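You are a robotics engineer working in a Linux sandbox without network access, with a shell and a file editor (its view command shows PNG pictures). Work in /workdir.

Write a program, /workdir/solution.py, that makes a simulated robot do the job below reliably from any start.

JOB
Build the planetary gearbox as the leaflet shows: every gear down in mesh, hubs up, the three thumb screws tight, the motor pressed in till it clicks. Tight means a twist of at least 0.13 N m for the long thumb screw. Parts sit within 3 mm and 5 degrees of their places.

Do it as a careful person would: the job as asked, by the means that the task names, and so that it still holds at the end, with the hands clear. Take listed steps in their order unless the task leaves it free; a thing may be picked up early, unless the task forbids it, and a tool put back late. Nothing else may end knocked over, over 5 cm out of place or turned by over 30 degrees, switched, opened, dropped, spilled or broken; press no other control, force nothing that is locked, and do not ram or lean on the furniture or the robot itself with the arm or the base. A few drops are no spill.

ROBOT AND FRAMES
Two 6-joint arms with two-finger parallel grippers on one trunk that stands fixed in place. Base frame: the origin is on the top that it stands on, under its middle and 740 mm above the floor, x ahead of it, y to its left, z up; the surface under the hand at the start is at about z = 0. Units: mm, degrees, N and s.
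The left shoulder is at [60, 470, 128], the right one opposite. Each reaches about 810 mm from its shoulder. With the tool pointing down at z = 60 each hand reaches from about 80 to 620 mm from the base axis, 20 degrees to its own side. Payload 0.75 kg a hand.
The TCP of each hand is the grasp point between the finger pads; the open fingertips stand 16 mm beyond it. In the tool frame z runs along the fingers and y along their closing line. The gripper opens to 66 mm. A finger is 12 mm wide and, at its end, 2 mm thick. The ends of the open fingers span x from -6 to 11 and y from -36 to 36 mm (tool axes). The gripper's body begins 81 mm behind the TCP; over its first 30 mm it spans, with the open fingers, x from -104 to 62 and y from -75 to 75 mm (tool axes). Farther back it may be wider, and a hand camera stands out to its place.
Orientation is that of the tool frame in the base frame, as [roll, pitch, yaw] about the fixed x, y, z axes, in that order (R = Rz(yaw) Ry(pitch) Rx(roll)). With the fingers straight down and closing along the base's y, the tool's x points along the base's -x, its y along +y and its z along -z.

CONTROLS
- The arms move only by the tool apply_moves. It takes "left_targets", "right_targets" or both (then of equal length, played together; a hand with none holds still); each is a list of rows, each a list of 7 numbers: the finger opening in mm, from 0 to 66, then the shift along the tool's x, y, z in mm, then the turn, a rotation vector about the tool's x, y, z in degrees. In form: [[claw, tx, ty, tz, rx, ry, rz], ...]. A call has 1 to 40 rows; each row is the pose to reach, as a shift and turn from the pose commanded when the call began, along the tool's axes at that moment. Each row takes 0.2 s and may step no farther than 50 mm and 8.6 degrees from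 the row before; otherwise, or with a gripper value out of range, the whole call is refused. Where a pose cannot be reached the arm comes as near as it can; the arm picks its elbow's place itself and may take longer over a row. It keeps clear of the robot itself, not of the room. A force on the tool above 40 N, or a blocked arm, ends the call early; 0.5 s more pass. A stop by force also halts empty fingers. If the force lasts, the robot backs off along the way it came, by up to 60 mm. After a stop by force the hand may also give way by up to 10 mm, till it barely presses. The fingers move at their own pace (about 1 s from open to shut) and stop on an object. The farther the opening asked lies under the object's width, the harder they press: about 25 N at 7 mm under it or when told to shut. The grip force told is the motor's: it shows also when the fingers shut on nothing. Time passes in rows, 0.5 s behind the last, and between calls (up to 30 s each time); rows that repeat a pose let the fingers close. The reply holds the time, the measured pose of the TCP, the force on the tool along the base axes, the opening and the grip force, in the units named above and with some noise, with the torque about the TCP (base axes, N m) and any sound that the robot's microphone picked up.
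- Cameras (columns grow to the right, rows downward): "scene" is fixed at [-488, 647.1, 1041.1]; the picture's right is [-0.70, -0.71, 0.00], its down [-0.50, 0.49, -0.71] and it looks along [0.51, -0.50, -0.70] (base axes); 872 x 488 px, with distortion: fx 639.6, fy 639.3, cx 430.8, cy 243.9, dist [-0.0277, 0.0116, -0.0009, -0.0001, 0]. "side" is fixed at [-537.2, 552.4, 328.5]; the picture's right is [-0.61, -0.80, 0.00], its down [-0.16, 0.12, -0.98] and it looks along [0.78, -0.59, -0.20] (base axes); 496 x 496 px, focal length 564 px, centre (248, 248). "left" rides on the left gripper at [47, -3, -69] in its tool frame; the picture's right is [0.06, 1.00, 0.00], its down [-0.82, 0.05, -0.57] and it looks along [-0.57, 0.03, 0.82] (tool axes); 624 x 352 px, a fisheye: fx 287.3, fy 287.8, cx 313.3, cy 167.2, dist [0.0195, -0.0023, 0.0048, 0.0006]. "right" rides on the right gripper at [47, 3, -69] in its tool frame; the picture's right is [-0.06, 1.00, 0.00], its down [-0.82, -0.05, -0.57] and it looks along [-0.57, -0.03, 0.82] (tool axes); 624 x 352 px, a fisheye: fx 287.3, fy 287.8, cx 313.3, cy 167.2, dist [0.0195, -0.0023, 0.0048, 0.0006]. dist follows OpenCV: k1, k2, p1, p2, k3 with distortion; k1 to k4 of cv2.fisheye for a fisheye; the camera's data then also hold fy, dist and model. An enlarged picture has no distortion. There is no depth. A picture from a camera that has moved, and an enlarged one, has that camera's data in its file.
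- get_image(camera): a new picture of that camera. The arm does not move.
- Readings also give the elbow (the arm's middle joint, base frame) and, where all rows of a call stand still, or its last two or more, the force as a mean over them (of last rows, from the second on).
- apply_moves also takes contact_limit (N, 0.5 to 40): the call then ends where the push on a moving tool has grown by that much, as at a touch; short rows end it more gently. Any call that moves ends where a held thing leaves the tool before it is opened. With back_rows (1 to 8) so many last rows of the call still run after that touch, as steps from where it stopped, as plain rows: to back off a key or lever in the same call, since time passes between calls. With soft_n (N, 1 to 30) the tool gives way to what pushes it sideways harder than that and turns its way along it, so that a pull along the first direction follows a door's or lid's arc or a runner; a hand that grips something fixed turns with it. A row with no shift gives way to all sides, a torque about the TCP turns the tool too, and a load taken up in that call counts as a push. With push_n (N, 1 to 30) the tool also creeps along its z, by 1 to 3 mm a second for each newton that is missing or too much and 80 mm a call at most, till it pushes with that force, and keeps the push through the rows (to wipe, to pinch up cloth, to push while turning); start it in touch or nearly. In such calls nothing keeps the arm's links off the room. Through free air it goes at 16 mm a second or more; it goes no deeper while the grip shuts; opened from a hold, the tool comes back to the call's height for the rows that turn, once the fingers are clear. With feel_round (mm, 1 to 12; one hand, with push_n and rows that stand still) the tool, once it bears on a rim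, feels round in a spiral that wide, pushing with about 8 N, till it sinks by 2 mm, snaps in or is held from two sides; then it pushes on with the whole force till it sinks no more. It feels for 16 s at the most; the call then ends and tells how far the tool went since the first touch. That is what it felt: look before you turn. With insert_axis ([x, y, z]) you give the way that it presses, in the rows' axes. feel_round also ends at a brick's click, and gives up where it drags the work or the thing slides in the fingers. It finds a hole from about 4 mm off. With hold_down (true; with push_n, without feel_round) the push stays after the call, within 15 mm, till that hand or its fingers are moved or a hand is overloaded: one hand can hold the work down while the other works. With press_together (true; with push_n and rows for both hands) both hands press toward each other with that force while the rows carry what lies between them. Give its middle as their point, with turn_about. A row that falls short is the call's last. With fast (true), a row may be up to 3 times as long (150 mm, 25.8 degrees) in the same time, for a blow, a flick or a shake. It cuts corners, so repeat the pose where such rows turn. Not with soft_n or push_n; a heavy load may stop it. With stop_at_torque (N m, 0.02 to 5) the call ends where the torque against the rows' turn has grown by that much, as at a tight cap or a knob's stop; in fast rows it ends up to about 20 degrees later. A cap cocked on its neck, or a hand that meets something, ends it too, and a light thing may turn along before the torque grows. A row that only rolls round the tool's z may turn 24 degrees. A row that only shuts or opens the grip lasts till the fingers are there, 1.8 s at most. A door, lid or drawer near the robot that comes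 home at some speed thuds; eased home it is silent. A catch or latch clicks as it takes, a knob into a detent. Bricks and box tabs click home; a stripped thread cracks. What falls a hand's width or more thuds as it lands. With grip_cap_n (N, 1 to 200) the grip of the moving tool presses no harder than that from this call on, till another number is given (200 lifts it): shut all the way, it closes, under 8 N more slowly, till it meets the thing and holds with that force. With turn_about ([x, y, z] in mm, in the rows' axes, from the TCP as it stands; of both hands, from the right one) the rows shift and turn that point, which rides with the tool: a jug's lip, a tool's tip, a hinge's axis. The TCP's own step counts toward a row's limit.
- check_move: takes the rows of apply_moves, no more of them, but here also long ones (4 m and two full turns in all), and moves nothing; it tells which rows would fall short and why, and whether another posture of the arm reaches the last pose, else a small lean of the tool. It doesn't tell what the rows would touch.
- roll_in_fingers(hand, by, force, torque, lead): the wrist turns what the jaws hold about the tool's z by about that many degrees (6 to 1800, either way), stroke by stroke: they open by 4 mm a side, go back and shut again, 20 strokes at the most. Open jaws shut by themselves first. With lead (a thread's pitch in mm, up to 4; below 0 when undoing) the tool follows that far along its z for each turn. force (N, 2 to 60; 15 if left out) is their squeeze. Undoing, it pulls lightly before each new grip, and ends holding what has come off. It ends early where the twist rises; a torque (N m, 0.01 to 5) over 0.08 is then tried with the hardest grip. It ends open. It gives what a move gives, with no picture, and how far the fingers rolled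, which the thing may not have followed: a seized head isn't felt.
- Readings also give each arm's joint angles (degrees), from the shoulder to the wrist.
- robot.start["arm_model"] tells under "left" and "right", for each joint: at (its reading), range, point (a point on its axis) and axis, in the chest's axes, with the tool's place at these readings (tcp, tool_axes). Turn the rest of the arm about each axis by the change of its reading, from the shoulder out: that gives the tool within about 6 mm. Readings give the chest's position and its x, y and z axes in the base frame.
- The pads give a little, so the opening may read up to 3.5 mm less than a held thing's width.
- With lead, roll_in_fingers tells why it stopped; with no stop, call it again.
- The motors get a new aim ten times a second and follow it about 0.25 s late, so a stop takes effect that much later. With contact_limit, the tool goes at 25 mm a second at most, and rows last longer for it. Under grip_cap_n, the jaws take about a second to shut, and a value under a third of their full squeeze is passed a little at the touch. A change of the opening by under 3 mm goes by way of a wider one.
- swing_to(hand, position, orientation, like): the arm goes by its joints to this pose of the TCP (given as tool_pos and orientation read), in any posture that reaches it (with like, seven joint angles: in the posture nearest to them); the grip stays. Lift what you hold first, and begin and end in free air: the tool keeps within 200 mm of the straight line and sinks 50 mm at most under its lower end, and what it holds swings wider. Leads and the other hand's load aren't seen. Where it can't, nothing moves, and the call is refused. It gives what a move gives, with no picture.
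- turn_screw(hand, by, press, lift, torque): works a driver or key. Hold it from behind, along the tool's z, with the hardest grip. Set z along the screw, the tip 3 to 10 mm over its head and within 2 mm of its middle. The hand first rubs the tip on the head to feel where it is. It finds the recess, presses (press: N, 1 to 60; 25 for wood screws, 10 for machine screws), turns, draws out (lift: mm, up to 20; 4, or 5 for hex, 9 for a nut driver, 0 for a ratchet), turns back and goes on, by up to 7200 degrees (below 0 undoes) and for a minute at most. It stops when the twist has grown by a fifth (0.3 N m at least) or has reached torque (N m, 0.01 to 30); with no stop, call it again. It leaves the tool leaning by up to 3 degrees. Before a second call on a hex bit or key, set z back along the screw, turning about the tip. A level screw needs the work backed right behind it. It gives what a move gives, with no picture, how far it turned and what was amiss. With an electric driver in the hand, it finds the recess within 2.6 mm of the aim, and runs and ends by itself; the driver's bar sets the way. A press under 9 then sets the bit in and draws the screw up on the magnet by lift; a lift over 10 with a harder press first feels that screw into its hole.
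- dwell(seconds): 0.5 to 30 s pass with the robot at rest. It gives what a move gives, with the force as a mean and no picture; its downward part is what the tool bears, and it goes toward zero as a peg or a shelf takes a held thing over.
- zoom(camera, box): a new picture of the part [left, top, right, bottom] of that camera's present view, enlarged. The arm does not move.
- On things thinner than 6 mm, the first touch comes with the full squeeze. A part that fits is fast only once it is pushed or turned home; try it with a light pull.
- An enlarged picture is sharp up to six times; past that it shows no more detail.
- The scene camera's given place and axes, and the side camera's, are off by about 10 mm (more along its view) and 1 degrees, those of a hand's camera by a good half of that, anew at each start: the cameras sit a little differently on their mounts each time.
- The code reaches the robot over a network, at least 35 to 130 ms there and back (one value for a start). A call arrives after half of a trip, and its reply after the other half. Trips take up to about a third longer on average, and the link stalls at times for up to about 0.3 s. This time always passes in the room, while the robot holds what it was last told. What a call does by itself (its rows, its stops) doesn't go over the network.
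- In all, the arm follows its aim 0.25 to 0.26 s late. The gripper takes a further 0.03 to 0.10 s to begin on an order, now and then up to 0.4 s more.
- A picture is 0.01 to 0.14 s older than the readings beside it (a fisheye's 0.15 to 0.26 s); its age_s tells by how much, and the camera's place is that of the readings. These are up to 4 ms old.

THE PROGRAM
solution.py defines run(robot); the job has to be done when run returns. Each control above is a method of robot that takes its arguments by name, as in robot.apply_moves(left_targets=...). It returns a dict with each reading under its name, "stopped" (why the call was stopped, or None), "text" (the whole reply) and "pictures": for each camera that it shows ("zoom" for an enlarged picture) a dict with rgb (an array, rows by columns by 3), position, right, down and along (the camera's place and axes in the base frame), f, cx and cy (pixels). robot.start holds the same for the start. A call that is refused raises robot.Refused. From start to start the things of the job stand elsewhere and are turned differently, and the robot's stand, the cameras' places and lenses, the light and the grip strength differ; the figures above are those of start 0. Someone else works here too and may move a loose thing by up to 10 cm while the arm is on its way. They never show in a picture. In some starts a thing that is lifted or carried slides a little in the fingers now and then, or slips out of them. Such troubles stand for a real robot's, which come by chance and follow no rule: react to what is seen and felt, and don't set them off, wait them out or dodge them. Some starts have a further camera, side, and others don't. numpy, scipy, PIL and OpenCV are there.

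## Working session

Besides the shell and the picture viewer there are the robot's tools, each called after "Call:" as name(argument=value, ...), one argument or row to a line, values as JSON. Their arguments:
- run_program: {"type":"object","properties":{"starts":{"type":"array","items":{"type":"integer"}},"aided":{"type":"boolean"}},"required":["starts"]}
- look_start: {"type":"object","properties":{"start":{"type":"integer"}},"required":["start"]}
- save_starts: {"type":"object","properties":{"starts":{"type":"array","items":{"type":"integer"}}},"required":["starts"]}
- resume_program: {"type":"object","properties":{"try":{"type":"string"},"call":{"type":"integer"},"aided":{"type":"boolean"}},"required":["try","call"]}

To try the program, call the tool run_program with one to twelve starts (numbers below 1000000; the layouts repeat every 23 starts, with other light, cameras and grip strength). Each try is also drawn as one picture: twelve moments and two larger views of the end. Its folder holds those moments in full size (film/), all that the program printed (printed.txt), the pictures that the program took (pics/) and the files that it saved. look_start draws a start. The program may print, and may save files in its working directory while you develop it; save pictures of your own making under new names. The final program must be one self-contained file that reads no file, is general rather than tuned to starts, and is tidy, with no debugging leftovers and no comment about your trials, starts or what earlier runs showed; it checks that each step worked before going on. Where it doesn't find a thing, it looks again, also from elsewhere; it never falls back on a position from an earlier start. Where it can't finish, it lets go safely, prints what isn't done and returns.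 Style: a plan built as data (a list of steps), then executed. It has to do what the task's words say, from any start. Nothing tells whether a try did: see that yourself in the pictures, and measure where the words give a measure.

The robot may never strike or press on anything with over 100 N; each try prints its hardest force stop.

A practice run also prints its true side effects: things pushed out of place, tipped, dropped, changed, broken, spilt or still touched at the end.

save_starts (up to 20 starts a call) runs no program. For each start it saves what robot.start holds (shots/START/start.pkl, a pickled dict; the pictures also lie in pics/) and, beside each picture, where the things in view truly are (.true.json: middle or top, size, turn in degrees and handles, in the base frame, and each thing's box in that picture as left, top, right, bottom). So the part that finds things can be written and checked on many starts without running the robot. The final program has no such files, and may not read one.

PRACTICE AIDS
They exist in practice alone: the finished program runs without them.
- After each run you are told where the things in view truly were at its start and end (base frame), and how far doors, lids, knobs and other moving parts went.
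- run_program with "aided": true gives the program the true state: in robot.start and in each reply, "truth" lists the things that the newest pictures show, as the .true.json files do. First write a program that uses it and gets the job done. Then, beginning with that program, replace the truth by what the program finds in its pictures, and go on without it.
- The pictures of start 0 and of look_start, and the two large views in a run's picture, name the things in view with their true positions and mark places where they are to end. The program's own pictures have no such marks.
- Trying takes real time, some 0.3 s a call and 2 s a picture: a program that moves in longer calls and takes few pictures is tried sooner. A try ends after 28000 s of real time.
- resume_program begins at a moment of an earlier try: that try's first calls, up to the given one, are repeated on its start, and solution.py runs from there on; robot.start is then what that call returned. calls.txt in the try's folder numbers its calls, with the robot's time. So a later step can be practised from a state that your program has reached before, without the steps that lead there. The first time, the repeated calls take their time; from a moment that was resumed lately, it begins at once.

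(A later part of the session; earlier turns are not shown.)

View /workdir/runs/012_start1/film.png

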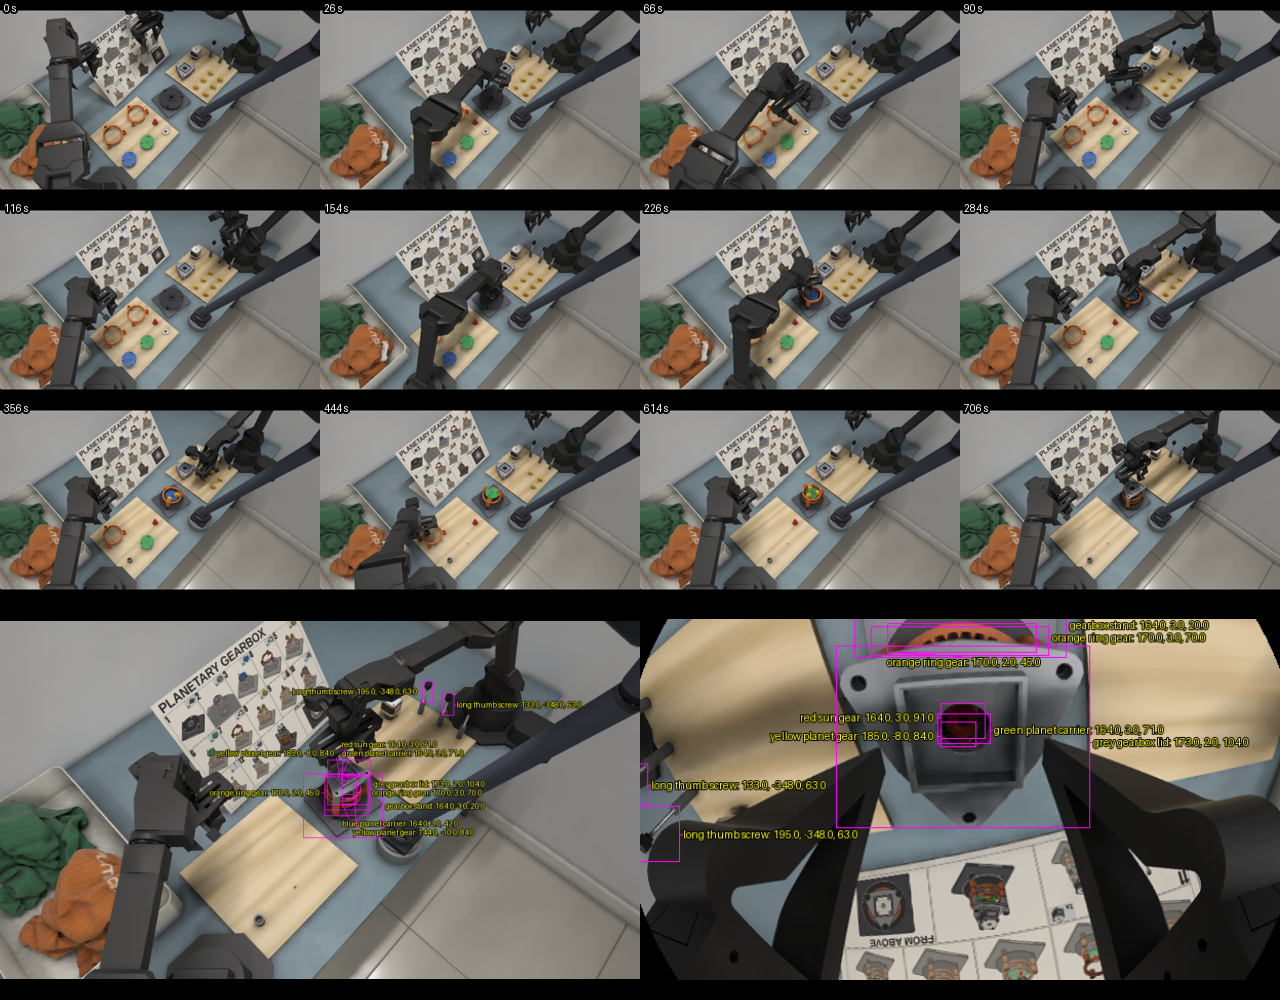

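```bash
cd /workdir && ls && wc -l src/*.py dev/*.py && cat src/00_head.py src/10_shape.py src/20_models.py
```

```text
dev
pics
runs
shots
solution.py
src
start0
view
    89 src/00_head.py
    80 src/10_shape.py
   218 src/20_models.py
   246 src/30_view.py
   147 src/40_belief.py
   161 src/50_arm.py
   207 src/60_cell.py
   139 src/70_build.py
    16 src/80_plan.py
    16 dev/a.py
     8 dev/an1.py
    16 dev/an2.py
    14 dev/an3.py
    11 dev/an4.py
     8 dev/an5.py
    24 dev/base0.py
    95 dev/base1.py
     8 dev/build.py
    44 dev/bundle.py
    16 dev/cal1.py
    35 dev/cal2.py
    27 dev/eng.py
    54 dev/finger.py
    53 dev/metro.py
    34 dev/mock.py
    86 dev/models.py
     9 dev/mont.py
    29 dev/replay.py
    25 dev/spots.py
     5 dev/sub.py
   149 dev/tail.py
    20 dev/x_steps.py
     9 dev/x_survey.py
  2098 total
"""Builds the planetary gearbox of the leaflet with two arms and their hand cameras.

Every part is known as a wire model. Fitting these models to enlarged hand-camera pictures tells
where the parts lie, how a part sits in the fingers and how the arm's readings differ from the truth.
"""
import functools
import itertools
import math
from dataclasses import dataclass

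import cv2
import numpy as np
from scipy.linalg import block_diag
from scipy.spatial import ConvexHull
from scipy.spatial.transform import Rotation

inv = np.linalg.inv
norm = np.linalg.norm


# ---------------------------------------------------------------- rigid motions (mm, radians)

def turn(vector):
    return cv2.Rodrigues(np.asarray(vector, float))[0]


def turn_vector(R):
    return Rotation.from_matrix(R).as_rotvec()


def pose(R=None, p=(0, 0, 0)):
    T = np.eye(4)
    if R is not None:
        T[:3, :3] = R
    T[:3, 3] = p
    return T


def flat(x=0.0, y=0.0, z=0.0, yaw=0.0):
    """An upright pose; the yaw is in degrees."""
    return pose(turn([0, 0, math.radians(yaw)]), (x, y, z))


def yaw_of(T):
    return math.degrees(math.atan2(T[1, 0] - T[0, 1], T[0, 0] + T[1, 1]))


def upright(T):
    return flat(*T[:3, 3], yaw_of(T))


def tilt_of(T):
    return math.degrees(math.acos(min(1.0, max(-1.0, T[2, 2]))))


def wrap(angle, period=360.0):
    return (angle + period / 2) % period - period / 2


def twist(v):
    """The small motion with the shift v[:3] and the rotation vector v[3:]."""
    return pose(turn(v[3:]), v[:3])


def untwist(T):
    return np.r_[T[:3, 3], turn_vector(T[:3, :3])]


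def carry(T, points):
    return np.asarray(points, float) @ T[:3, :3].T + T[:3, 3]


def polar(radius, degrees):
    return radius * math.cos(math.radians(degrees)), radius * math.sin(math.radians(degrees))


def spread(shift, tilt, yaw):
    """A covariance for a small motion, from deviations in mm and degrees."""
    return np.diag(np.r_[np.broadcast_to(shift, 3), np.radians(np.broadcast_to(tilt, 2)), math.radians(yaw)] ** 2)


def adjoint(T):
    """Maps a small motion given in a frame into the frame in which that frame has the pose T."""
    R, (x, y, z) = T[:3, :3], T[:3, 3]
    A = np.zeros((6, 6))
    A[:3, :3] = A[3:, 3:] = R
    A[:3, 3:] = np.array([[0, -z, y], [z, 0, -x], [-y, x, 0]]) @ R
    return A


# ---------------------------------------------------------------- wire models

class Shape:
    """The edges of a part as points with tangents, and the simple solids that hide what lies behind them."""

    def __init__(self, spacing, period=0.0, colour=None):
        self.spacing, self.period, self.colour = spacing, period, colour
        self.points, self.tangents, self.paint = np.zeros((0, 3)), np.zeros((0, 3)), np.zeros((0, 3))
        self.posts, self.tubes, self.blocks = [], [], []

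    def add(self, points, tangents):
        self.points, self.tangents = np.vstack([self.points, points]), np.vstack([self.tangents, tangents])

    def circle(self, r, z, at=(0, 0), arc=(0, 360)):
        span = math.radians(arc[1] - arc[0])
        n = max(round(r * span / self.spacing), math.ceil(2.5 * span))
        a = math.radians(arc[0]) + span * (np.arange(n) + 0.5) / n
        self.add(np.c_[at[0] + r * np.cos(a), at[1] + r * np.sin(a), np.full(n, z)],
                  np.c_[-np.sin(a), np.cos(a), np.zeros(n)])

    def line(self, a, b):
        a, b = np.array(a, float), np.array(b, float)
        n = max(1, round(norm(b - a) / self.spacing))
        self.add(a + np.outer((np.arange(n) + 0.5) / n, b - a), np.tile((b - a) / norm(b - a), (n, 1)))

    def outline(self, corners, z):
        for a, b in zip(corners, [*corners[1:], corners[0]]):
            self.line([*a, z], [*b, z])

    def tube(self, r, z0, z1, bore=0.0, at=(0, 0), sides=True):
        self.tubes.append((*at, bore, r, z0, z1))
        if sides:
            self.posts.append((*at, r, z0 + 0.6, z1 - 0.6))

    def block(self, corners):
        planes = ConvexHull(corners).equations
        self.blocks.append(planes[np.unique(planes.round(4), axis=0, return_index=True)[1]])

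    def prism(self, corners, z0, z1):
        self.block([[*c, z] for c in corners for z in (z0, z1)])

    def painted(self, r, z, at=(0, 0), n=12):
        """Marks a ring of spots that show the part's colour."""
        self.paint = np.vstack([self.paint, [[*np.add(at, polar(r, 360 * (i + 0.5) / n)), z] for i in range(n)]])

    def edges(self, eye):
        """All edge points and their tangents, with the flanks of the round posts as seen from the eye."""
        points, tangents = [self.points], [self.tangents]
        for x, y, r, z0, z1 in self.posts:
            away = math.hypot(eye[0] - x, eye[1] - y)
            n = max(1, round((z1 - z0) / self.spacing / 1.5))
            for side in (-1, 1):
                a = math.atan2(eye[1] - y, eye[0] - x) + side * math.acos(min(1.0, r / away))
                points.append(np.c_[np.full(n, x + r * math.cos(a)), np.full(n, y + r * math.sin(a)),
                                    z0 + (z1 - z0) * (np.arange(n) + 0.5) / n])
                tangents.append(np.tile([0, 0, 1.0], (n, 1)))
        return np.vstack(points), np.vstack(tangents)

    def hides(self, points, eye, margin):
        """Which points the solids, grown by the margin, hide from the eye."""
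        ray = eye - points
        ray[np.abs(ray) < 1e-9] = 1e-9
        hidden = np.zeros(len(points), bool)
        if self.tubes:
            x, y, bore, r, z0, z1 = np.array(self.tubes).T[:, :, None]
            ta, tb = (z0 - margin - points[:, 2]) / ray[:, 2], (z1 + margin - points[:, 2]) / ray[:, 2]
            t0, t1 = np.maximum(np.minimum(ta, tb), 0), np.minimum(np.maximum(ta, tb), 1)
            px, py, dx, dy = points[:, 0] - x, points[:, 1] - y, ray[:, 0], ray[:, 1]
            nearest = np.clip(-(px * dx + py * dy) / (dx * dx + dy * dy), t0, t1)
            least, first, last = (np.hypot(px + t * dx, py + t * dy) for t in (nearest, t0, t1))
            in_wall = (bore == 0) | (np.maximum(first, last) > bore - margin)
            hidden |= ((t0 < t1) & (least < r + margin) & in_wall).any(0)
        for planes in self.blocks:
            gap, rate = points @ planes[:, :3].T + planes[:, 3] - margin, ray @ planes[:, :3].T
            t = -gap / np.where(np.abs(rate) < 1e-9, 1e-9, rate)
            enter = np.where(rate < -1e-9, t, 0).max(1).clip(0)
            hidden |= enter < np.where(rate >= -1e-9, t, 1).min(1).clip(None, 1)
        return hidden


# ---------------------------------------------------------------- the parts (origin at the foot, z up)

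THIRDS = (0, 120, 240)
LEGS = [polar(48, a) for a in THIRDS]
PINS = [polar(24, a + 60) for a in THIRDS]
DOWN = pose(np.diag([-1.0, 1.0, -1.0]))
TIP = np.array([2.5, 0.0, 16.0])


def hue_band(middle, half, least_saturation):
    return lambda hue, saturation, value: ((np.abs(wrap(hue - middle)) < half) & (saturation > least_saturation)
                                           & (value > 0.05))


COLOURS = {"blue": hue_band(218, 22, 0.45), "green": hue_band(130, 35, 0.33), "orange": hue_band(24, 11, 0.55),
           "yellow": hue_band(50, 13, 0.55), "red": hue_band(2, 13, 0.5)}


def turned(degrees, points):
    return [tuple(carry(flat(yaw=degrees), [x, y, 0])[:2]) for x, y in points]


def square(half, cut=0.0):
    corner = [(half, half - cut), (half - cut, half)] if cut else [(half, half)]
    return [p for a in range(0, 360, 90) for p in turned(a, corner)]


def stand_shape():
    s = Shape(2.0, 360)
    for side in (-1, 1):
        s.line([side * 64.9, -65, 12.55], [side * 64.9, 65, 12.55])
        s.line([-60, side * 69.85, 12.55], [60, side * 69.85, 12.55])
    s.circle(56.75, 34.75)
    s.tube(56.75, 31, 34.75, bore=7.9, sides=False)
    s.spacing = 1.2
    for r, z in ((18.73, 40), (18.73, 34.75), (14.15, 39.7), (14.15, 36.65), (7.93, 36.65)):
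        s.circle(r, z)
    s.tube(18.73, 34.75, 39.2, bore=14.15, sides=False)
    s.spacing = 0.8
    for at in LEGS:
        s.circle(5.3, 34.75, at)
    return s


def bearing_shape():
    s = Shape(1.0)
    for r, z in ((14, 7.54), (13.46, 8), (11.92, 8), (8.01, 8), (6.47, 8), (5.93, 7.54), (14, 0.5)):
        s.circle(r, z)
    s.tube(14, 0, 7.54, bore=5.93)
    return s


def carrier_shape(top, colour):
    s = Shape(1.2, 120, colour)
    s.circle(28.89, top)
    s.circle(28.89, top - 5.4)
    s.tube(28.89, top - 5.4, top, sides=False)
    s.painted(15, top)
    s.spacing = 0.6
    for at, height in [(at, 15.4) for at in PINS] + [((0, 0), 8.4)]:
        s.circle(2.1, top + height, at)
        s.circle(3.0, top + height - 1.38, at)
        s.tube(3.0, top, top + height - 1.38, at=at)
    return s


def ring_shape():
    s = Shape(1.3, 120, "orange")
    s.tube(42.49, 19.6, 28, bore=36, sides=False)
    s.painted(40.4, 28, n=24)
    for a, at in zip(THIRDS, LEGS):
        s.circle(42.49, 28, arc=(a + 8, a + 112))
        s.circle(42.49, 19.6, arc=(a + 8, a + 112))
        s.circle(7.93, 28, at, arc=(a - 135, a + 135))
        s.circle(6.01, 28, at)
        s.circle(5.18, 27.33, at)
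        s.circle(7.93, 3.2, at)
        s.tube(7.93, 3.2, 27, at=at)
    for a in range(5, 360, 10):
        s.circle(38.25, 28, arc=(a - 2, a + 2))
    return s


def gear_shape(height, bores, colour):
    s = Shape(0.6, 30, colour)
    for r, z in ((7.45, height), (7.45, 8.6), *bores):
        s.circle(r, z)
    s.tube(7.45, 8.6, height - 0.5, bore=bores[-1][0])
    s.tube(9.5, 0, 8.6, sides=False)
    s.painted(5.8, height)
    flank = ((9.9, 1.45), (11.0, 1.6), (13.45, 0.5))
    for a in range(0, 360, 30):
        T = flat(yaw=a)
        s.circle(9.5, 8.6, arc=(a + 9, a + 21))
        s.block(carry(T, [[r, side * w, z] for side in (-1, 1) for r, w in flank for z in (1.8, 6.6)]))
        s.line(*carry(T, [[flank[2][0], 0, 1.8], [flank[2][0], 0, 6.6]]))
        for side in (-1, 1):
            for (r0, w0), (r1, w1), z in ((flank[0], flank[1], 6.6), (flank[1], flank[2], 6.6), (flank[1], flank[2], 1.8)):
                s.line(*carry(T, [[r0, side * w0, z], [r1, side * w1, z]]))
    return s


def lid_shape():
    s = Shape(1.5, 360)
    edge = [p for a in THIRDS for p in turned(a, [(53, -6.83), (56.15, -2.95), (56.15, 2.95), (53, 6.83), polar(37.1, 60)])]
    s.outline(edge, 34.57)
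    s.outline(edge, 27.22)
    s.prism(edge, 27.22, 34.57)
    for half, z in ((24.36, 45), (22.5, 45), (21.3, 43.77), (24.36, 34.57), (21.3, 34.57)):
        s.outline(square(half), z)
    for a in range(0, 360, 90):
        s.prism(turned(a, [(x, y) for x in (21.3, 24.36) for y in (-24.36, 24.36)]), 34.57, 43.77)
    s.spacing = 1.0
    s.circle(11.39, 34.57)
    for at in LEGS:
        s.circle(3.28, 34.57, at)
        s.circle(8, 3, at)
        s.tube(8, 3, 27.22, at=at)
    return s


def screw_shape():
    s = Shape(0.6, 360 / 28)
    a = np.arange(112) * math.pi / 56
    r, rate = 8.72 + 0.27 * np.cos(28 * a), -0.27 * 28 * np.sin(28 * a)
    tangents = np.c_[rate * np.cos(a) - r * np.sin(a), rate * np.sin(a) + r * np.cos(a), 0 * a]
    for z in (107, 96):
        s.add(np.c_[r * np.cos(a), r * np.sin(a), 0 * a + z], tangents / norm(tangents, axis=1, keepdims=True))
    s.tube(8.5, 96, 107, sides=False)
    s.tube(2.5, 0, 91)
    s.circle(2.5, 0.6)
    return s


def motor_shape():
    s = Shape(1.2, 90)
    for z in (39.6, 31.75, 8.1, 0):
        s.outline(square(21, 4.4), z)
    s.prism(square(21, 4.4), 0, 39.6)
    s.spacing = 0.7
    s.circle(4.38, 39.6)
    for at in square(15.5):
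        s.circle(2.7, 39.6, at)
    return s


@functools.lru_cache(maxsize=64)
def finger_shape(opening):
    """The two fingers, in the tool's frame."""
    s = Shape(1.2)
    for side in (-1, 1):
        def spot(x, y, z, slope=(0, 0), back=0):
            return [x + slope[0] * back, side * (opening / 2 + y + slope[1] * back), z - back]
        near, outer, far, notch = (8.33, 0.05, 16.2), (8.33, 1.77, 16.2), (-1.49, -0.08, 15.9), (2.02, 1.88, -1.34)
        s.line(spot(*near), spot(*far))
        for corner, slope, back in ((outer, (0.198, 0.444), 35), (far, (-0.364, 0.102), 45),
                                    (notch, (0.184, 0.108), 12), (notch, (-0.36, 0.1), 20)):
            s.line(spot(*corner), spot(*corner, slope, back))
        rails = ((near, (0.198, 0.102)), (outer, (0.198, 0.444)), (far, (-0.364, 0.102)), ((-1.49, 1.7, 15.9), (-0.364, 0.444)))
        s.block([spot(*corner, slope, back) for corner, slope in rails for back in (0, 75)])
    return s


@functools.lru_cache
def holder_shape(radius, top):
    s = Shape(1.0)
    s.tube(radius, top - 45, top)
    return s


def top_view(circles=(), corners=(), colour=None, paint=0.0):
    """The outline by which a part is first spotted from above."""
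    s = Shape(2.0, 90 if corners else 0, colour)
    for r in circles:
        s.circle(r, 0)
    if corners:
        s.outline(corners, 0)
    if colour:
        s.painted(paint, 0)
    return s


@dataclass(eq=False)
class Kind:
    """What is known of a kind of part."""
    name: str
    count: int
    shape: Shape
    outline: Shape
    level: float        # of the outline, over the foot
    radius: float
    height: float
    width: float = 0.0  # between the fingers
    grip: tuple = ()    # where the fingertips go: away from the axis, over the foot
    grip_step: int = 15     # degrees between the possible grips
    grip_start: int = 0
    below: float = 0.0  # how far it reaches under its origin
    rests: float = 8.0  # the usual height of its origin over the table
    holder: tuple = ()  # the radius and the top of the tube that it stands in


STAND = Kind("stand", 1, stand_shape(), top_view((56.75, 18.7)), 34.75, 95, 40, rests=0)
BEARING = Kind("bearing", 1, bearing_shape(), top_view((13.8, 12, 8, 6.2)), 8, 14, 8, 28, (0, 3.6))
BLUE = Kind("blue carrier", 1, carrier_shape(32.6, "blue"), top_view((28.9,), colour="blue", paint=15), 32.6, 29, 48,
            57.8, (0, 27), holder=(12, 26))
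GREEN = Kind("green carrier", 1, carrier_shape(24.6, "green"), top_view((28.9,), colour="green", paint=15), 24.6, 29, 40,
             57.8, (0, 19.6))
RING = Kind("ring gear", 2, ring_shape(), top_view((42.5,), colour="orange", paint=40), 28, 56, 28, 8.5, (38.3, 20.5), 120, 60)
PLANET = Kind("planet gear", 6, gear_shape(17.4, ((3.15, 17.3),), "yellow"), top_view((7.45, 3.15), colour="yellow", paint=5.5),
              17.4, 13.5, 17.4, 14.9, (0, 10.2))
SUN = Kind("sun gear", 1, gear_shape(30.3, ((4.13, 30.3), (2.71, 29.1)), "red"), top_view((7.45, 4), colour="red", paint=5.5),
           30.3, 13.5, 30.3, 14.9, (0, 20))
LID = Kind("lid", 1, lid_shape(), top_view((11.4,), square(23.5)), 45, 56, 45, 48.7, (0, 36.5), 90)
SCREW = Kind("thumb screw", 3, screw_shape(), top_view((8.8,)), 107, 9, 107, 17.8, (0, 99), rests=9, holder=(7.5, 46))
MOTOR = Kind("motor", 1, motor_shape(), top_view((4.4,), square(21, 4.4)), 39.6, 27, 39.6, 42, (0, 27), 90,
             below=24, rests=35, holder=(15, 0))
LOOSE = (BLUE, GREEN, RING, PLANET, SUN, LID, MOTOR, SCREW, BEARING)
```

```bash
cd /workdir && cat src/30_view.py src/40_belief.py
```

```text
# ---------------------------------------------------------------- fitting models to a picture

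@dataclass
class Fit:
    """A part's pose in the camera's frame, with what the picture tells about a small motion of the part."""
    T: np.ndarray
    information: np.ndarray
    score: float
    count: int


class View:
    """One undistorted picture, with its edge and colour maps."""

    def __init__(self, picture):
        self.f, self.centre = picture["f"], np.array([picture["cx"], picture["cy"]])
        self.rgb = picture["rgb"].astype(np.float32)
        self.size = np.array(self.rgb.shape[1::-1])
        self.tensor = self._edge_tensor(self.rgb)
        self._coarse, self._colours = {}, {}

    @staticmethod
    def _edge_tensor(rgb, blur=0.9):
        """Gradients of brightness and colour, scaled so that a faint but clear edge has a strength near one."""
        smooth = cv2.GaussianBlur(rgb, (0, 0), blur)
        level = cv2.GaussianBlur(rgb.mean(2), (0, 0), 8) + 25
        mix = np.float32([[0.33, 0.34, 0.33], [0.5, -0.5, 0], [0.25, 0.25, -0.5]])
        channels = smooth @ mix.T
        gx, gy = (cv2.Scharr(channels, -1, *d, scale=1 / 32) / level[..., None] for d in ((1, 0), (0, 1)))
        tensor = np.dstack([(gx * gx).sum(2), (gx * gy).sum(2), (gy * gy).sum(2)])
        grain = math.sqrt(np.median(tensor[::3, ::3, 0] + tensor[::3, ::3, 2]))
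        return tensor / max(2.5 * grain, 0.012) ** 2

    @staticmethod
    def _across(tensor, nx, ny):
        """The strength of an edge across the direction (nx, ny), and the share of the gradient in it."""
        along = tensor[..., 0] * nx * nx + 2 * tensor[..., 1] * nx * ny + tensor[..., 2] * ny * ny
        along = np.maximum(along, 0)
        return np.sqrt(along), along / (tensor[..., 0] + tensor[..., 2] + 1e-9)

    def coarse(self, step):
        """For eight directions, how much of an edge lies near each pixel of the picture shrunk by the step."""
        if step not in self._coarse:
            small = cv2.resize(self.rgb, None, fx=1 / step, fy=1 / step, interpolation=cv2.INTER_AREA)
            tensor, maps = self._edge_tensor(small, 0.5), []
            for a in np.arange(8) * math.pi / 8:
                strength, share = self._across(tensor, math.cos(a), math.sin(a))
                maps.append(cv2.GaussianBlur(strength / (strength + 2.5) * share ** 4, (0, 0), 0.8))
            self._coarse[step] = np.array(maps, np.float32)
        return self._coarse[step]

    def colour(self, name):
        """Where the picture shows that colour, from 0 to 1."""
        if name not in self._colours:
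            hue, saturation, value = cv2.split(cv2.cvtColor(cv2.GaussianBlur(self.rgb, (0, 0), 1) / 255, cv2.COLOR_RGB2HSV))
            self._colours[name] = COLOURS[name](hue, saturation, value).astype(np.float32)
        return self._colours[name]

    def project(self, points):
        return points[..., :2] / np.maximum(points[..., 2:], 1.0) * self.f + self.centre

    def inside(self, pixels, border=3):
        return ((pixels > border) & (pixels < self.size - 1 - border)).all(-1)

    def ray(self, pixel):
        return np.r_[(np.asarray(pixel) - self.centre) / self.f, 1.0]

    def unhidden(self, shape, T, points, others, margin=0.5):
        """Which of the shape's points neither it nor the other things (shape, pose) hide."""
        clear = ~shape.hides(points, inv(T)[:3, 3], -0.12)
        for other, place, *grown in others:
            back = inv(place)
            clear[clear] = ~other.hides(carry(back @ T, points[clear]), back[:3, 3], grown[0] if grown else margin)
        return clear

    def normals(self, T, points, tangents):
        """Pixels and unit normals of edge points, and how long a unit of their tangents appears."""
        inner = carry(T, points)
        pixels = self.project(inner)
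        along = (self.project(inner + 0.1 * tangents @ T[:3, :3].T) - pixels) * inner[:, 2:] / (0.1 * self.f)
        length = norm(along, axis=1) + 1e-9
        return pixels, np.c_[-along[:, 1], along[:, 0]] / length[:, None], length

    def samples(self, shape, T, others, border=3):
        """The edge points of the shape that show in the picture: their indices, the points and the tangents."""
        points, tangents = shape.edges(inv(T)[:3, 3])
        pixels, _, length = self.normals(T, points, tangents)
        keep = np.flatnonzero(self.inside(pixels, border) & (length > 0.2) & (carry(T, points)[:, 2] > 20))
        keep = keep[self.unhidden(shape, T, points[keep], others)]
        return keep, points[keep], tangents[keep]

    def candidates(self, pixels, normals, reach):
        """The edges along each normal: their offsets in pixels and their weights."""
        steps = np.arange(-reach - 1, reach + 1.1, 0.7)
        spots = pixels[:, None] + steps[:, None] * normals[:, None]
        side = np.c_[normals[:, 1], -normals[:, 0]][:, None]
        tensor = sum(cv2.remap(self.tensor, (spots + k * side).astype(np.float32), None, cv2.INTER_LINEAR)
                     for k in (-1.2, 0, 1.2)) / 3
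        strength, share = self._across(tensor, normals[:, :1], normals[:, 1:])
        before, here, after = strength[:, :-2], strength[:, 1:-1], strength[:, 2:]
        weight = ((here > before) & (here >= after)) * here ** 2 / (here ** 2 + 1.5) * share[:, 1:-1] ** 4
        weight *= 0.75 + 0.25 * here / (here + 6)
        offset = steps[1:-1] + 0.35 * (before - after) / np.minimum(before - 2 * here + after, -1e-9)
        best = np.argsort(-weight, axis=1)[:, :max(3, int(reach) // 2 + 1)]
        return np.take_along_axis(offset, best, 1).clip(-99, 99), np.take_along_axis(weight, best, 1)

    def slopes(self, T, points, normals):
        """How far each point moves along its normal (pixels) for a small motion of the part in its own frame."""
        inner = carry(T, points)
        depth = inner[:, 2:]
        push = np.c_[normals, -(normals * inner[:, :2]).sum(1, keepdims=True) / depth] * self.f / depth @ T[:3, :3]
        return np.c_[push, np.cross(points, push)]

    def fit(self, shape, T, covariance, others=(), start=None, reaches=(9, 4, 3)):
        """Draws the model onto the edges. T and the covariance (of a motion in the part's frame) are the prior."""
        prior, stiffness = T, inv(covariance)
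        T = T if start is None else start
        information, score, points = np.zeros((6, 6)), 0.0, ()
        for reach in reaches:
            _, points, tangents = self.samples(shape, T, others)
            if len(points) < 12:
                return Fit(T, np.zeros((6, 6)), 0.0, len(points))
            pixels, normals, _ = self.normals(T, points, tangents)
            offset, weight = self.candidates(pixels, normals, reach)
            J = self.slopes(T, points, normals)
            base = untwist(inv(prior) @ T)
            worth = min(1.0, 150 / len(points))
            moves = self._starts(J, covariance, reach) if reach > 4 else np.zeros((1, 6))
            for width in np.geomspace(max(reach / 4, 1.0), 0.8, 7):
                miss = offset - (moves @ J.T)[..., None]
                near = weight * np.exp(-0.5 * (miss / width) ** 2)
                total = near.sum(2)
                trust = worth / (total + 0.15) / (1.2 * width) ** 2
                H = np.einsum("kn,ni,nj->kij", trust * total, J, J, optimize=True)
                pull = (trust * (near * miss).sum(2)) @ J - (base + moves) @ stiffness
                moves = moves + np.linalg.solve(H + stiffness, pull[..., None])[..., 0]
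            scores = (weight * np.exp(-0.5 * (offset - (moves @ J.T)[..., None]) ** 2)).max(2).mean(1)
            cost = 0.5 * ((base + moves) @ stiffness * (base + moves)).sum(1)
            best = np.argmax(scores - 0.004 * cost)
            T, information, score = T @ twist(moves[best]), H[best], scores[best]
        return Fit(T, information, float(score), len(points))

    @staticmethod
    def _starts(J, covariance, reach, count=20):
        """First guesses, spread over the motions that the prior allows and that stay within the reach."""
        allowed = inv(inv(covariance) + J.T @ J / len(J) / (0.3 * reach) ** 2)
        draws = np.random.default_rng(0).standard_normal((count, 6)) @ np.linalg.cholesky((allowed + allowed.T) / 2).T
        return np.vstack([np.zeros(6), draws, -draws])

    def slide(self, shape, guesses, reach, others=(), step=2, keep=3):
        """Slides each guessed pose over the picture by up to the reach (pixels); gives the best matches."""
        r = max(1, int(reach / step))
        maps = np.pad(self.coarse(step), ((0, 0), (2 * r + 2, 2 * r + 2), (2 * r + 2, 2 * r + 2)))
        found = []
        for T in guesses:
            _, points, tangents = self.samples(shape, T, others, border=-reach)
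            if len(points) < 12:
                continue
            thin = max(1, len(points) // 220)
            pixels, normals, _ = self.normals(T, points[::thin], tangents[::thin])
            bins = np.rint(np.arctan2(normals[:, 1], normals[:, 0]) * 8 / math.pi).astype(int) % 8
            cells = np.rint((pixels + 0.5) / step - 0.5).astype(int) + r + 2
            cells = cells.clip(0, np.array(maps.shape[:0:-1]) - 2 * r - 1)
            total = sum(maps[b, y:y + 2 * r + 1, x:x + 2 * r + 1] for b, (x, y) in zip(bins, cells)) / len(bins)
            middle = carry(T, points.mean(0))
            for _ in range(2):
                y, x = np.unravel_index(total.argmax(), total.shape)
                shift = np.r_[(np.array([x, y]) - r) * step * middle[2] / self.f, 0]
                found.append((float(total[y, x]), pose(p=shift) @ T))
                total[max(0, y - 3):y + 4, max(0, x - 3):x + 4] = 0
        return [T for _, T in sorted(found, key=lambda item: -item[0])[:keep]]

    def locate(self, shape, T, covariance, others=()):
        """Fits the model where the prior allows it to be, after a coarse search if that is a wide region."""
        middle = shape.points.mean(0)
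        size = norm(shape.points - middle, axis=1).mean()
        seen = carry(T, middle)
        if seen[2] < 30:
            return Fit(T, np.zeros((6, 6)), 0.0, 0)
        pixels = size * self.f / seen[2]
        move = adjoint(pose(T[:3, :3]) @ pose(p=-middle))[:3]
        shifts, ray = move @ covariance @ move.T, seen / norm(seen)
        across = np.eye(3) - np.outer(ray, ray)
        reach = 3 * math.sqrt(np.linalg.eigvalsh(across @ shifts @ across)[-1]) * self.f / seen[2]
        depth = min(0.2, 2.5 * math.sqrt(ray @ shifts @ ray) / norm(seen))
        spin = min(2.5 * math.sqrt(covariance[5, 5]), math.radians(shape.period) / 2)
        if max(reach, pixels * depth, pixels * spin) < 10:
            return self.fit(shape, T, covariance, others)
        step = int(np.clip(round(pixels / 45), 1, 4))
        grain = 3.0 * step / pixels
        spins = np.linspace(-spin, spin, 2 * round(spin / min(grain, math.radians(shape.period or 360) / 5)) + 1)
        scales = np.linspace(-depth, depth, 2 * round(depth / grain) + 1)
        guesses = [pose(p=seen * (scale - scales.mean())) @ T @ pose(turn([0, 0, a - spins.mean()]))
                   for a in spins for scale in scales]
        starts = self.slide(shape, guesses, min(max(reach, 3 * step), 220), others, step, keep=5)
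        fits = [self.fit(shape, T, covariance, others, G, reaches=(12, 7, 4, 3)) for G in starts]
        return max(fits, key=lambda fit: fit.score, default=Fit(T, np.zeros((6, 6)), 0.0, 0))

    def painted_share(self, shape, T, others):
        """The share of the shape's visible spots that show its colour."""
        if not shape.colour:
            return 1.0
        pixels = self.project(carry(T, shape.paint))
        x, y = pixels[self.inside(pixels) & self.unhidden(shape, T, shape.paint, others)].round().astype(int).T
        return float(self.colour(shape.colour)[y, x].mean()) if len(x) > 2 else 1.0

    def bears_out(self, shape, fit, others, least=0.32):
        return fit.count >= 30 and fit.score > least and self.painted_share(shape, fit.T, others) > 0.5

    def spot(self, camera, outline, level, most, taken=()):
        """Where an outline may lie at that height, off the things (shape, pose) that are taken: a list of
        (score, x, y, yaw), from a map of one pixel a millimetre."""
        free = np.ones(self.rgb.shape[:2], np.float32)
        for shape, T in taken:
            corners = cv2.convexHull(self.project(carry(T, shape.points)).clip(-9999, 9999).astype(np.int32))
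            cv2.fillConvexPoly(free, corners, 0)
            cv2.polylines(free, [corners], True, 0, 5)
        side, pad = 520, 62
        middle = camera[:3, 3] + camera[:3, 2] * (level - camera[2, 3]) / camera[2, 2]
        corner = middle[:2] - side / 2
        lens = np.array([[self.f, 0, self.centre[0]], [0, self.f, self.centre[1]], [0, 0, 1]])
        H = lens @ inv(camera)[:3] @ np.array([[1, 0, corner[0]], [0, 1, corner[1]], [0, 0, level], [0, 0, 1]])
        rgb = cv2.warpPerspective(cv2.GaussianBlur(self.rgb, (0, 0), 0.7), H, (side, side),
                                  flags=cv2.INTER_LINEAR | cv2.WARP_INVERSE_MAP, borderMode=cv2.BORDER_REFLECT)
        shown = cv2.warpPerspective(free, H, (side, side), flags=cv2.WARP_INVERSE_MAP)
        plan = View({"rgb": rgb, "f": 1, "cx": 0, "cy": 0})
        widen = np.ones((3, 3) if norm(outline.points, axis=1).max() > 20 else (1, 1))
        maps = np.pad([cv2.dilate(m, widen) * shown for m in plan.coarse(1)], ((0, 0), (pad, pad), (pad, pad)))

        def mean_at(layers, points):
            return sum(m[y:y + side, x:x + side] for m, (x, y) in zip(layers, np.rint(points[:, :2]).astype(int) + pad)) / len(points)

        yaws, scores = np.arange(0, max(outline.period, 1), 6), []
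        for yaw in yaws:
            tangents = carry(flat(yaw=yaw), outline.tangents)
            bins = np.rint(np.arctan2(tangents[:, 0], -tangents[:, 1]) * 8 / math.pi).astype(int) % 8
            scores.append(mean_at((maps[b] for b in bins), carry(flat(yaw=yaw), outline.points)))
        best, found = np.max(scores, axis=0), []
        if outline.colour:
            best *= mean_at(itertools.repeat(np.pad(plan.colour(outline.colour) * shown, pad)), outline.paint)
        for _ in range(most):
            y, x = np.unravel_index(best.argmax(), best.shape)
            found.append((float(best[y, x]), *(corner + (x, y)), float(yaws[np.argmax([s[y, x] for s in scores])])))
            cv2.circle(best, (int(x), int(y)), 16, 0, -1)
        return found

# ---------------------------------------------------------------- what is believed of the world

class Belief:
    """A Kalman filter over a tree of frames: the arms with their errors, the cameras and the parts."""

    def __init__(self):
        self.nodes, self.P = [], np.zeros((0, 0))

    def enter(self, node, covariance):
        node.slots = slice(len(self.P), len(self.P) + len(covariance))
        self.nodes.append(node)
        self.P = block_diag(self.P, covariance)

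    def between(self, frame, node):
        """The node's pose in the frame (None: the base), and how its small motions follow from the state's."""
        if frame is None:
            return node.place(), node.slopes()
        T = inv(frame.place()) @ node.place()
        return T, node.slopes() - adjoint(inv(T)) @ frame.slopes()

    def doubt(self, frame, node):
        A = self.between(frame, node)[1]
        return A @ self.P @ A.T

    def learn(self, frame, node, fit, noise):
        """Takes in a fit that was made with this belief, widened by the noise, as its prior."""
        moved = np.zeros(len(self.P))
        for _ in range(3):
            T, A = self.between(frame, node)
            total = self.P @ A.T @ np.linalg.solve(A @ self.P @ A.T + noise, untwist(inv(T) @ fit.T) + A @ moved)
            for other in self.nodes:
                other.shift((total - moved)[other.slots])
            moved = total
        link = self.P @ A.T
        self.P = self.P - link @ np.linalg.solve(np.eye(6) + fit.information @ (A @ link + noise), fit.information) @ link.T
        self.P = (self.P + self.P.T) / 2

    def assume(self, frame, node, T, covariance):
        """Takes in that the node lies at that pose in the frame."""
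        now, prior, information = self.between(frame, node)[0], self.doubt(frame, node), inv(covariance)
        best = now @ twist(prior @ np.linalg.solve(prior + covariance, untwist(inv(now) @ T)))
        self.learn(frame, node, Fit(best, information, 1.0, 0), 1e-12 * np.eye(6))


class Node:
    """A frame that is fixed to its parent, with an uncertain pose."""

    def __init__(self, belief, parent, local, covariance):
        self.belief, self.parent, self.local = belief, parent, local
        belief.enter(self, covariance)

    def place(self):
        return self.parent.place() @ self.local if self.parent else self.local

    def slopes(self):
        A = adjoint(inv(self.local)) @ self.parent.slopes() if self.parent else np.zeros((6, len(self.belief.P)))
        A[:, self.slots] += np.eye(6)
        return A

    def shift(self, change):
        self.local = self.local @ twist(change)

    def loosen(self, covariance, about=(0, 0, 0)):
        """It may have moved."""
        A = adjoint(pose(p=about))
        self.belief.P[self.slots, self.slots] += A @ covariance @ A.T

    def fade(self, keep, covariance):
        """Forgets all but that share of what was learnt about its departure from the parent."""
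        self.local = twist(keep * untwist(self.local))
        self.belief.P[self.slots] *= keep
        self.belief.P[:, self.slots] *= keep
        self.loosen((1 - keep ** 2) * covariance)

    def hang_on(self, parent):
        """From now on it moves with that frame."""
        change = np.eye(len(self.belief.P))
        self.local, change[self.slots] = self.belief.between(parent, self)
        self.parent, self.belief.P = parent, change @ self.belief.P @ change.T


class Part(Node):
    def __init__(self, belief, kind, parent, local, covariance):
        super().__init__(belief, parent, local, covariance)
        self.kind = kind


class Chain:
    """An arm's six joints: its model, its readings, and how far the joints truly stand off these."""

    USED = [0, 1, 3, 4, 5, 6]

    def __init__(self, belief, start, side):
        model, chest = start["arm_model"][side], np.array(start["chest position"])
        axes = np.array(model["axis"])[self.USED]
        self.axes, self.points = axes / norm(axes, axis=1, keepdims=True), np.array(model["point"])[self.USED] + chest
        self.zero, self.limits = np.radians(model["at"])[self.USED], np.radians(model["range"])[self.USED]
        self.home = pose(Rotation.from_matrix(np.transpose(model["tool_axes"])).as_matrix(), model["tcp"] + chest)
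        self.q, self.errors = self.zero, np.zeros(8)
        self.belief, self.parent = belief, Node(belief, None, np.eye(4), spread(0.5, 0.15, 0.01))
        belief.enter(self, np.diag(np.radians([1.5, 0.5, 0.5, 3, 2.5, 3, 0.4, 0.6]) ** 2))

    def forward(self, q):
        """The tool's pose, and its motion in the base frame for a turn of each joint."""
        T, axes, points = np.eye(4), [], []
        for axis, point, angle in zip(self.axes, self.points, q - self.zero):
            axes.append(T[:3, :3] @ axis)
            points.append(carry(T, point))
            R = turn(axis * angle)
            T = T @ pose(R, point - R @ point)
        T = T @ self.home
        return T, np.vstack([np.cross(axes, T[:3, 3] - points).T, np.transpose(axes)])

    def inverse(self, goal, q):
        for _ in range(40):
            T, J = self.forward(q)
            change = np.linalg.lstsq(J, np.r_[goal[:3, 3] - T[:3, 3], turn_vector(goal[:3, :3] @ T[:3, :3].T)], rcond=None)[0]
            q = q + change / max(1.0, np.abs(change).max() / 0.3)
            if np.abs(change).max() < 1e-5:
                break
        return q

    def levers(self, q):
        """How far the hand's weight acts from each joint, in half metres."""
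        return -self.forward(q)[1][2] / 500

    def offsets(self, q):
        """The matrix that turns the errors (a fixed offset a joint, and the sag of two) into angles."""
        return np.c_[np.eye(6), np.diag(self.levers(q))[:, 1:3]]

    def place(self):
        return self.parent.place() @ self.forward(self.q + self.offsets(self.q) @ self.errors)[0]

    def slopes(self):
        T, J = self.forward(self.q + self.offsets(self.q) @ self.errors)
        A = adjoint(inv(T)) @ self.parent.slopes()
        A[:, self.slots] += adjoint(pose(T[:3, :3].T)) @ J @ self.offsets(self.q)
        return A

    def shift(self, change):
        self.errors = self.errors + change

    def readings_for(self, goal, near):
        """The joint readings at which the tool truly has that pose."""
        q = self.inverse(inv(self.parent.place()) @ goal, near)
        return q - self.offsets(q) @ self.errors
```

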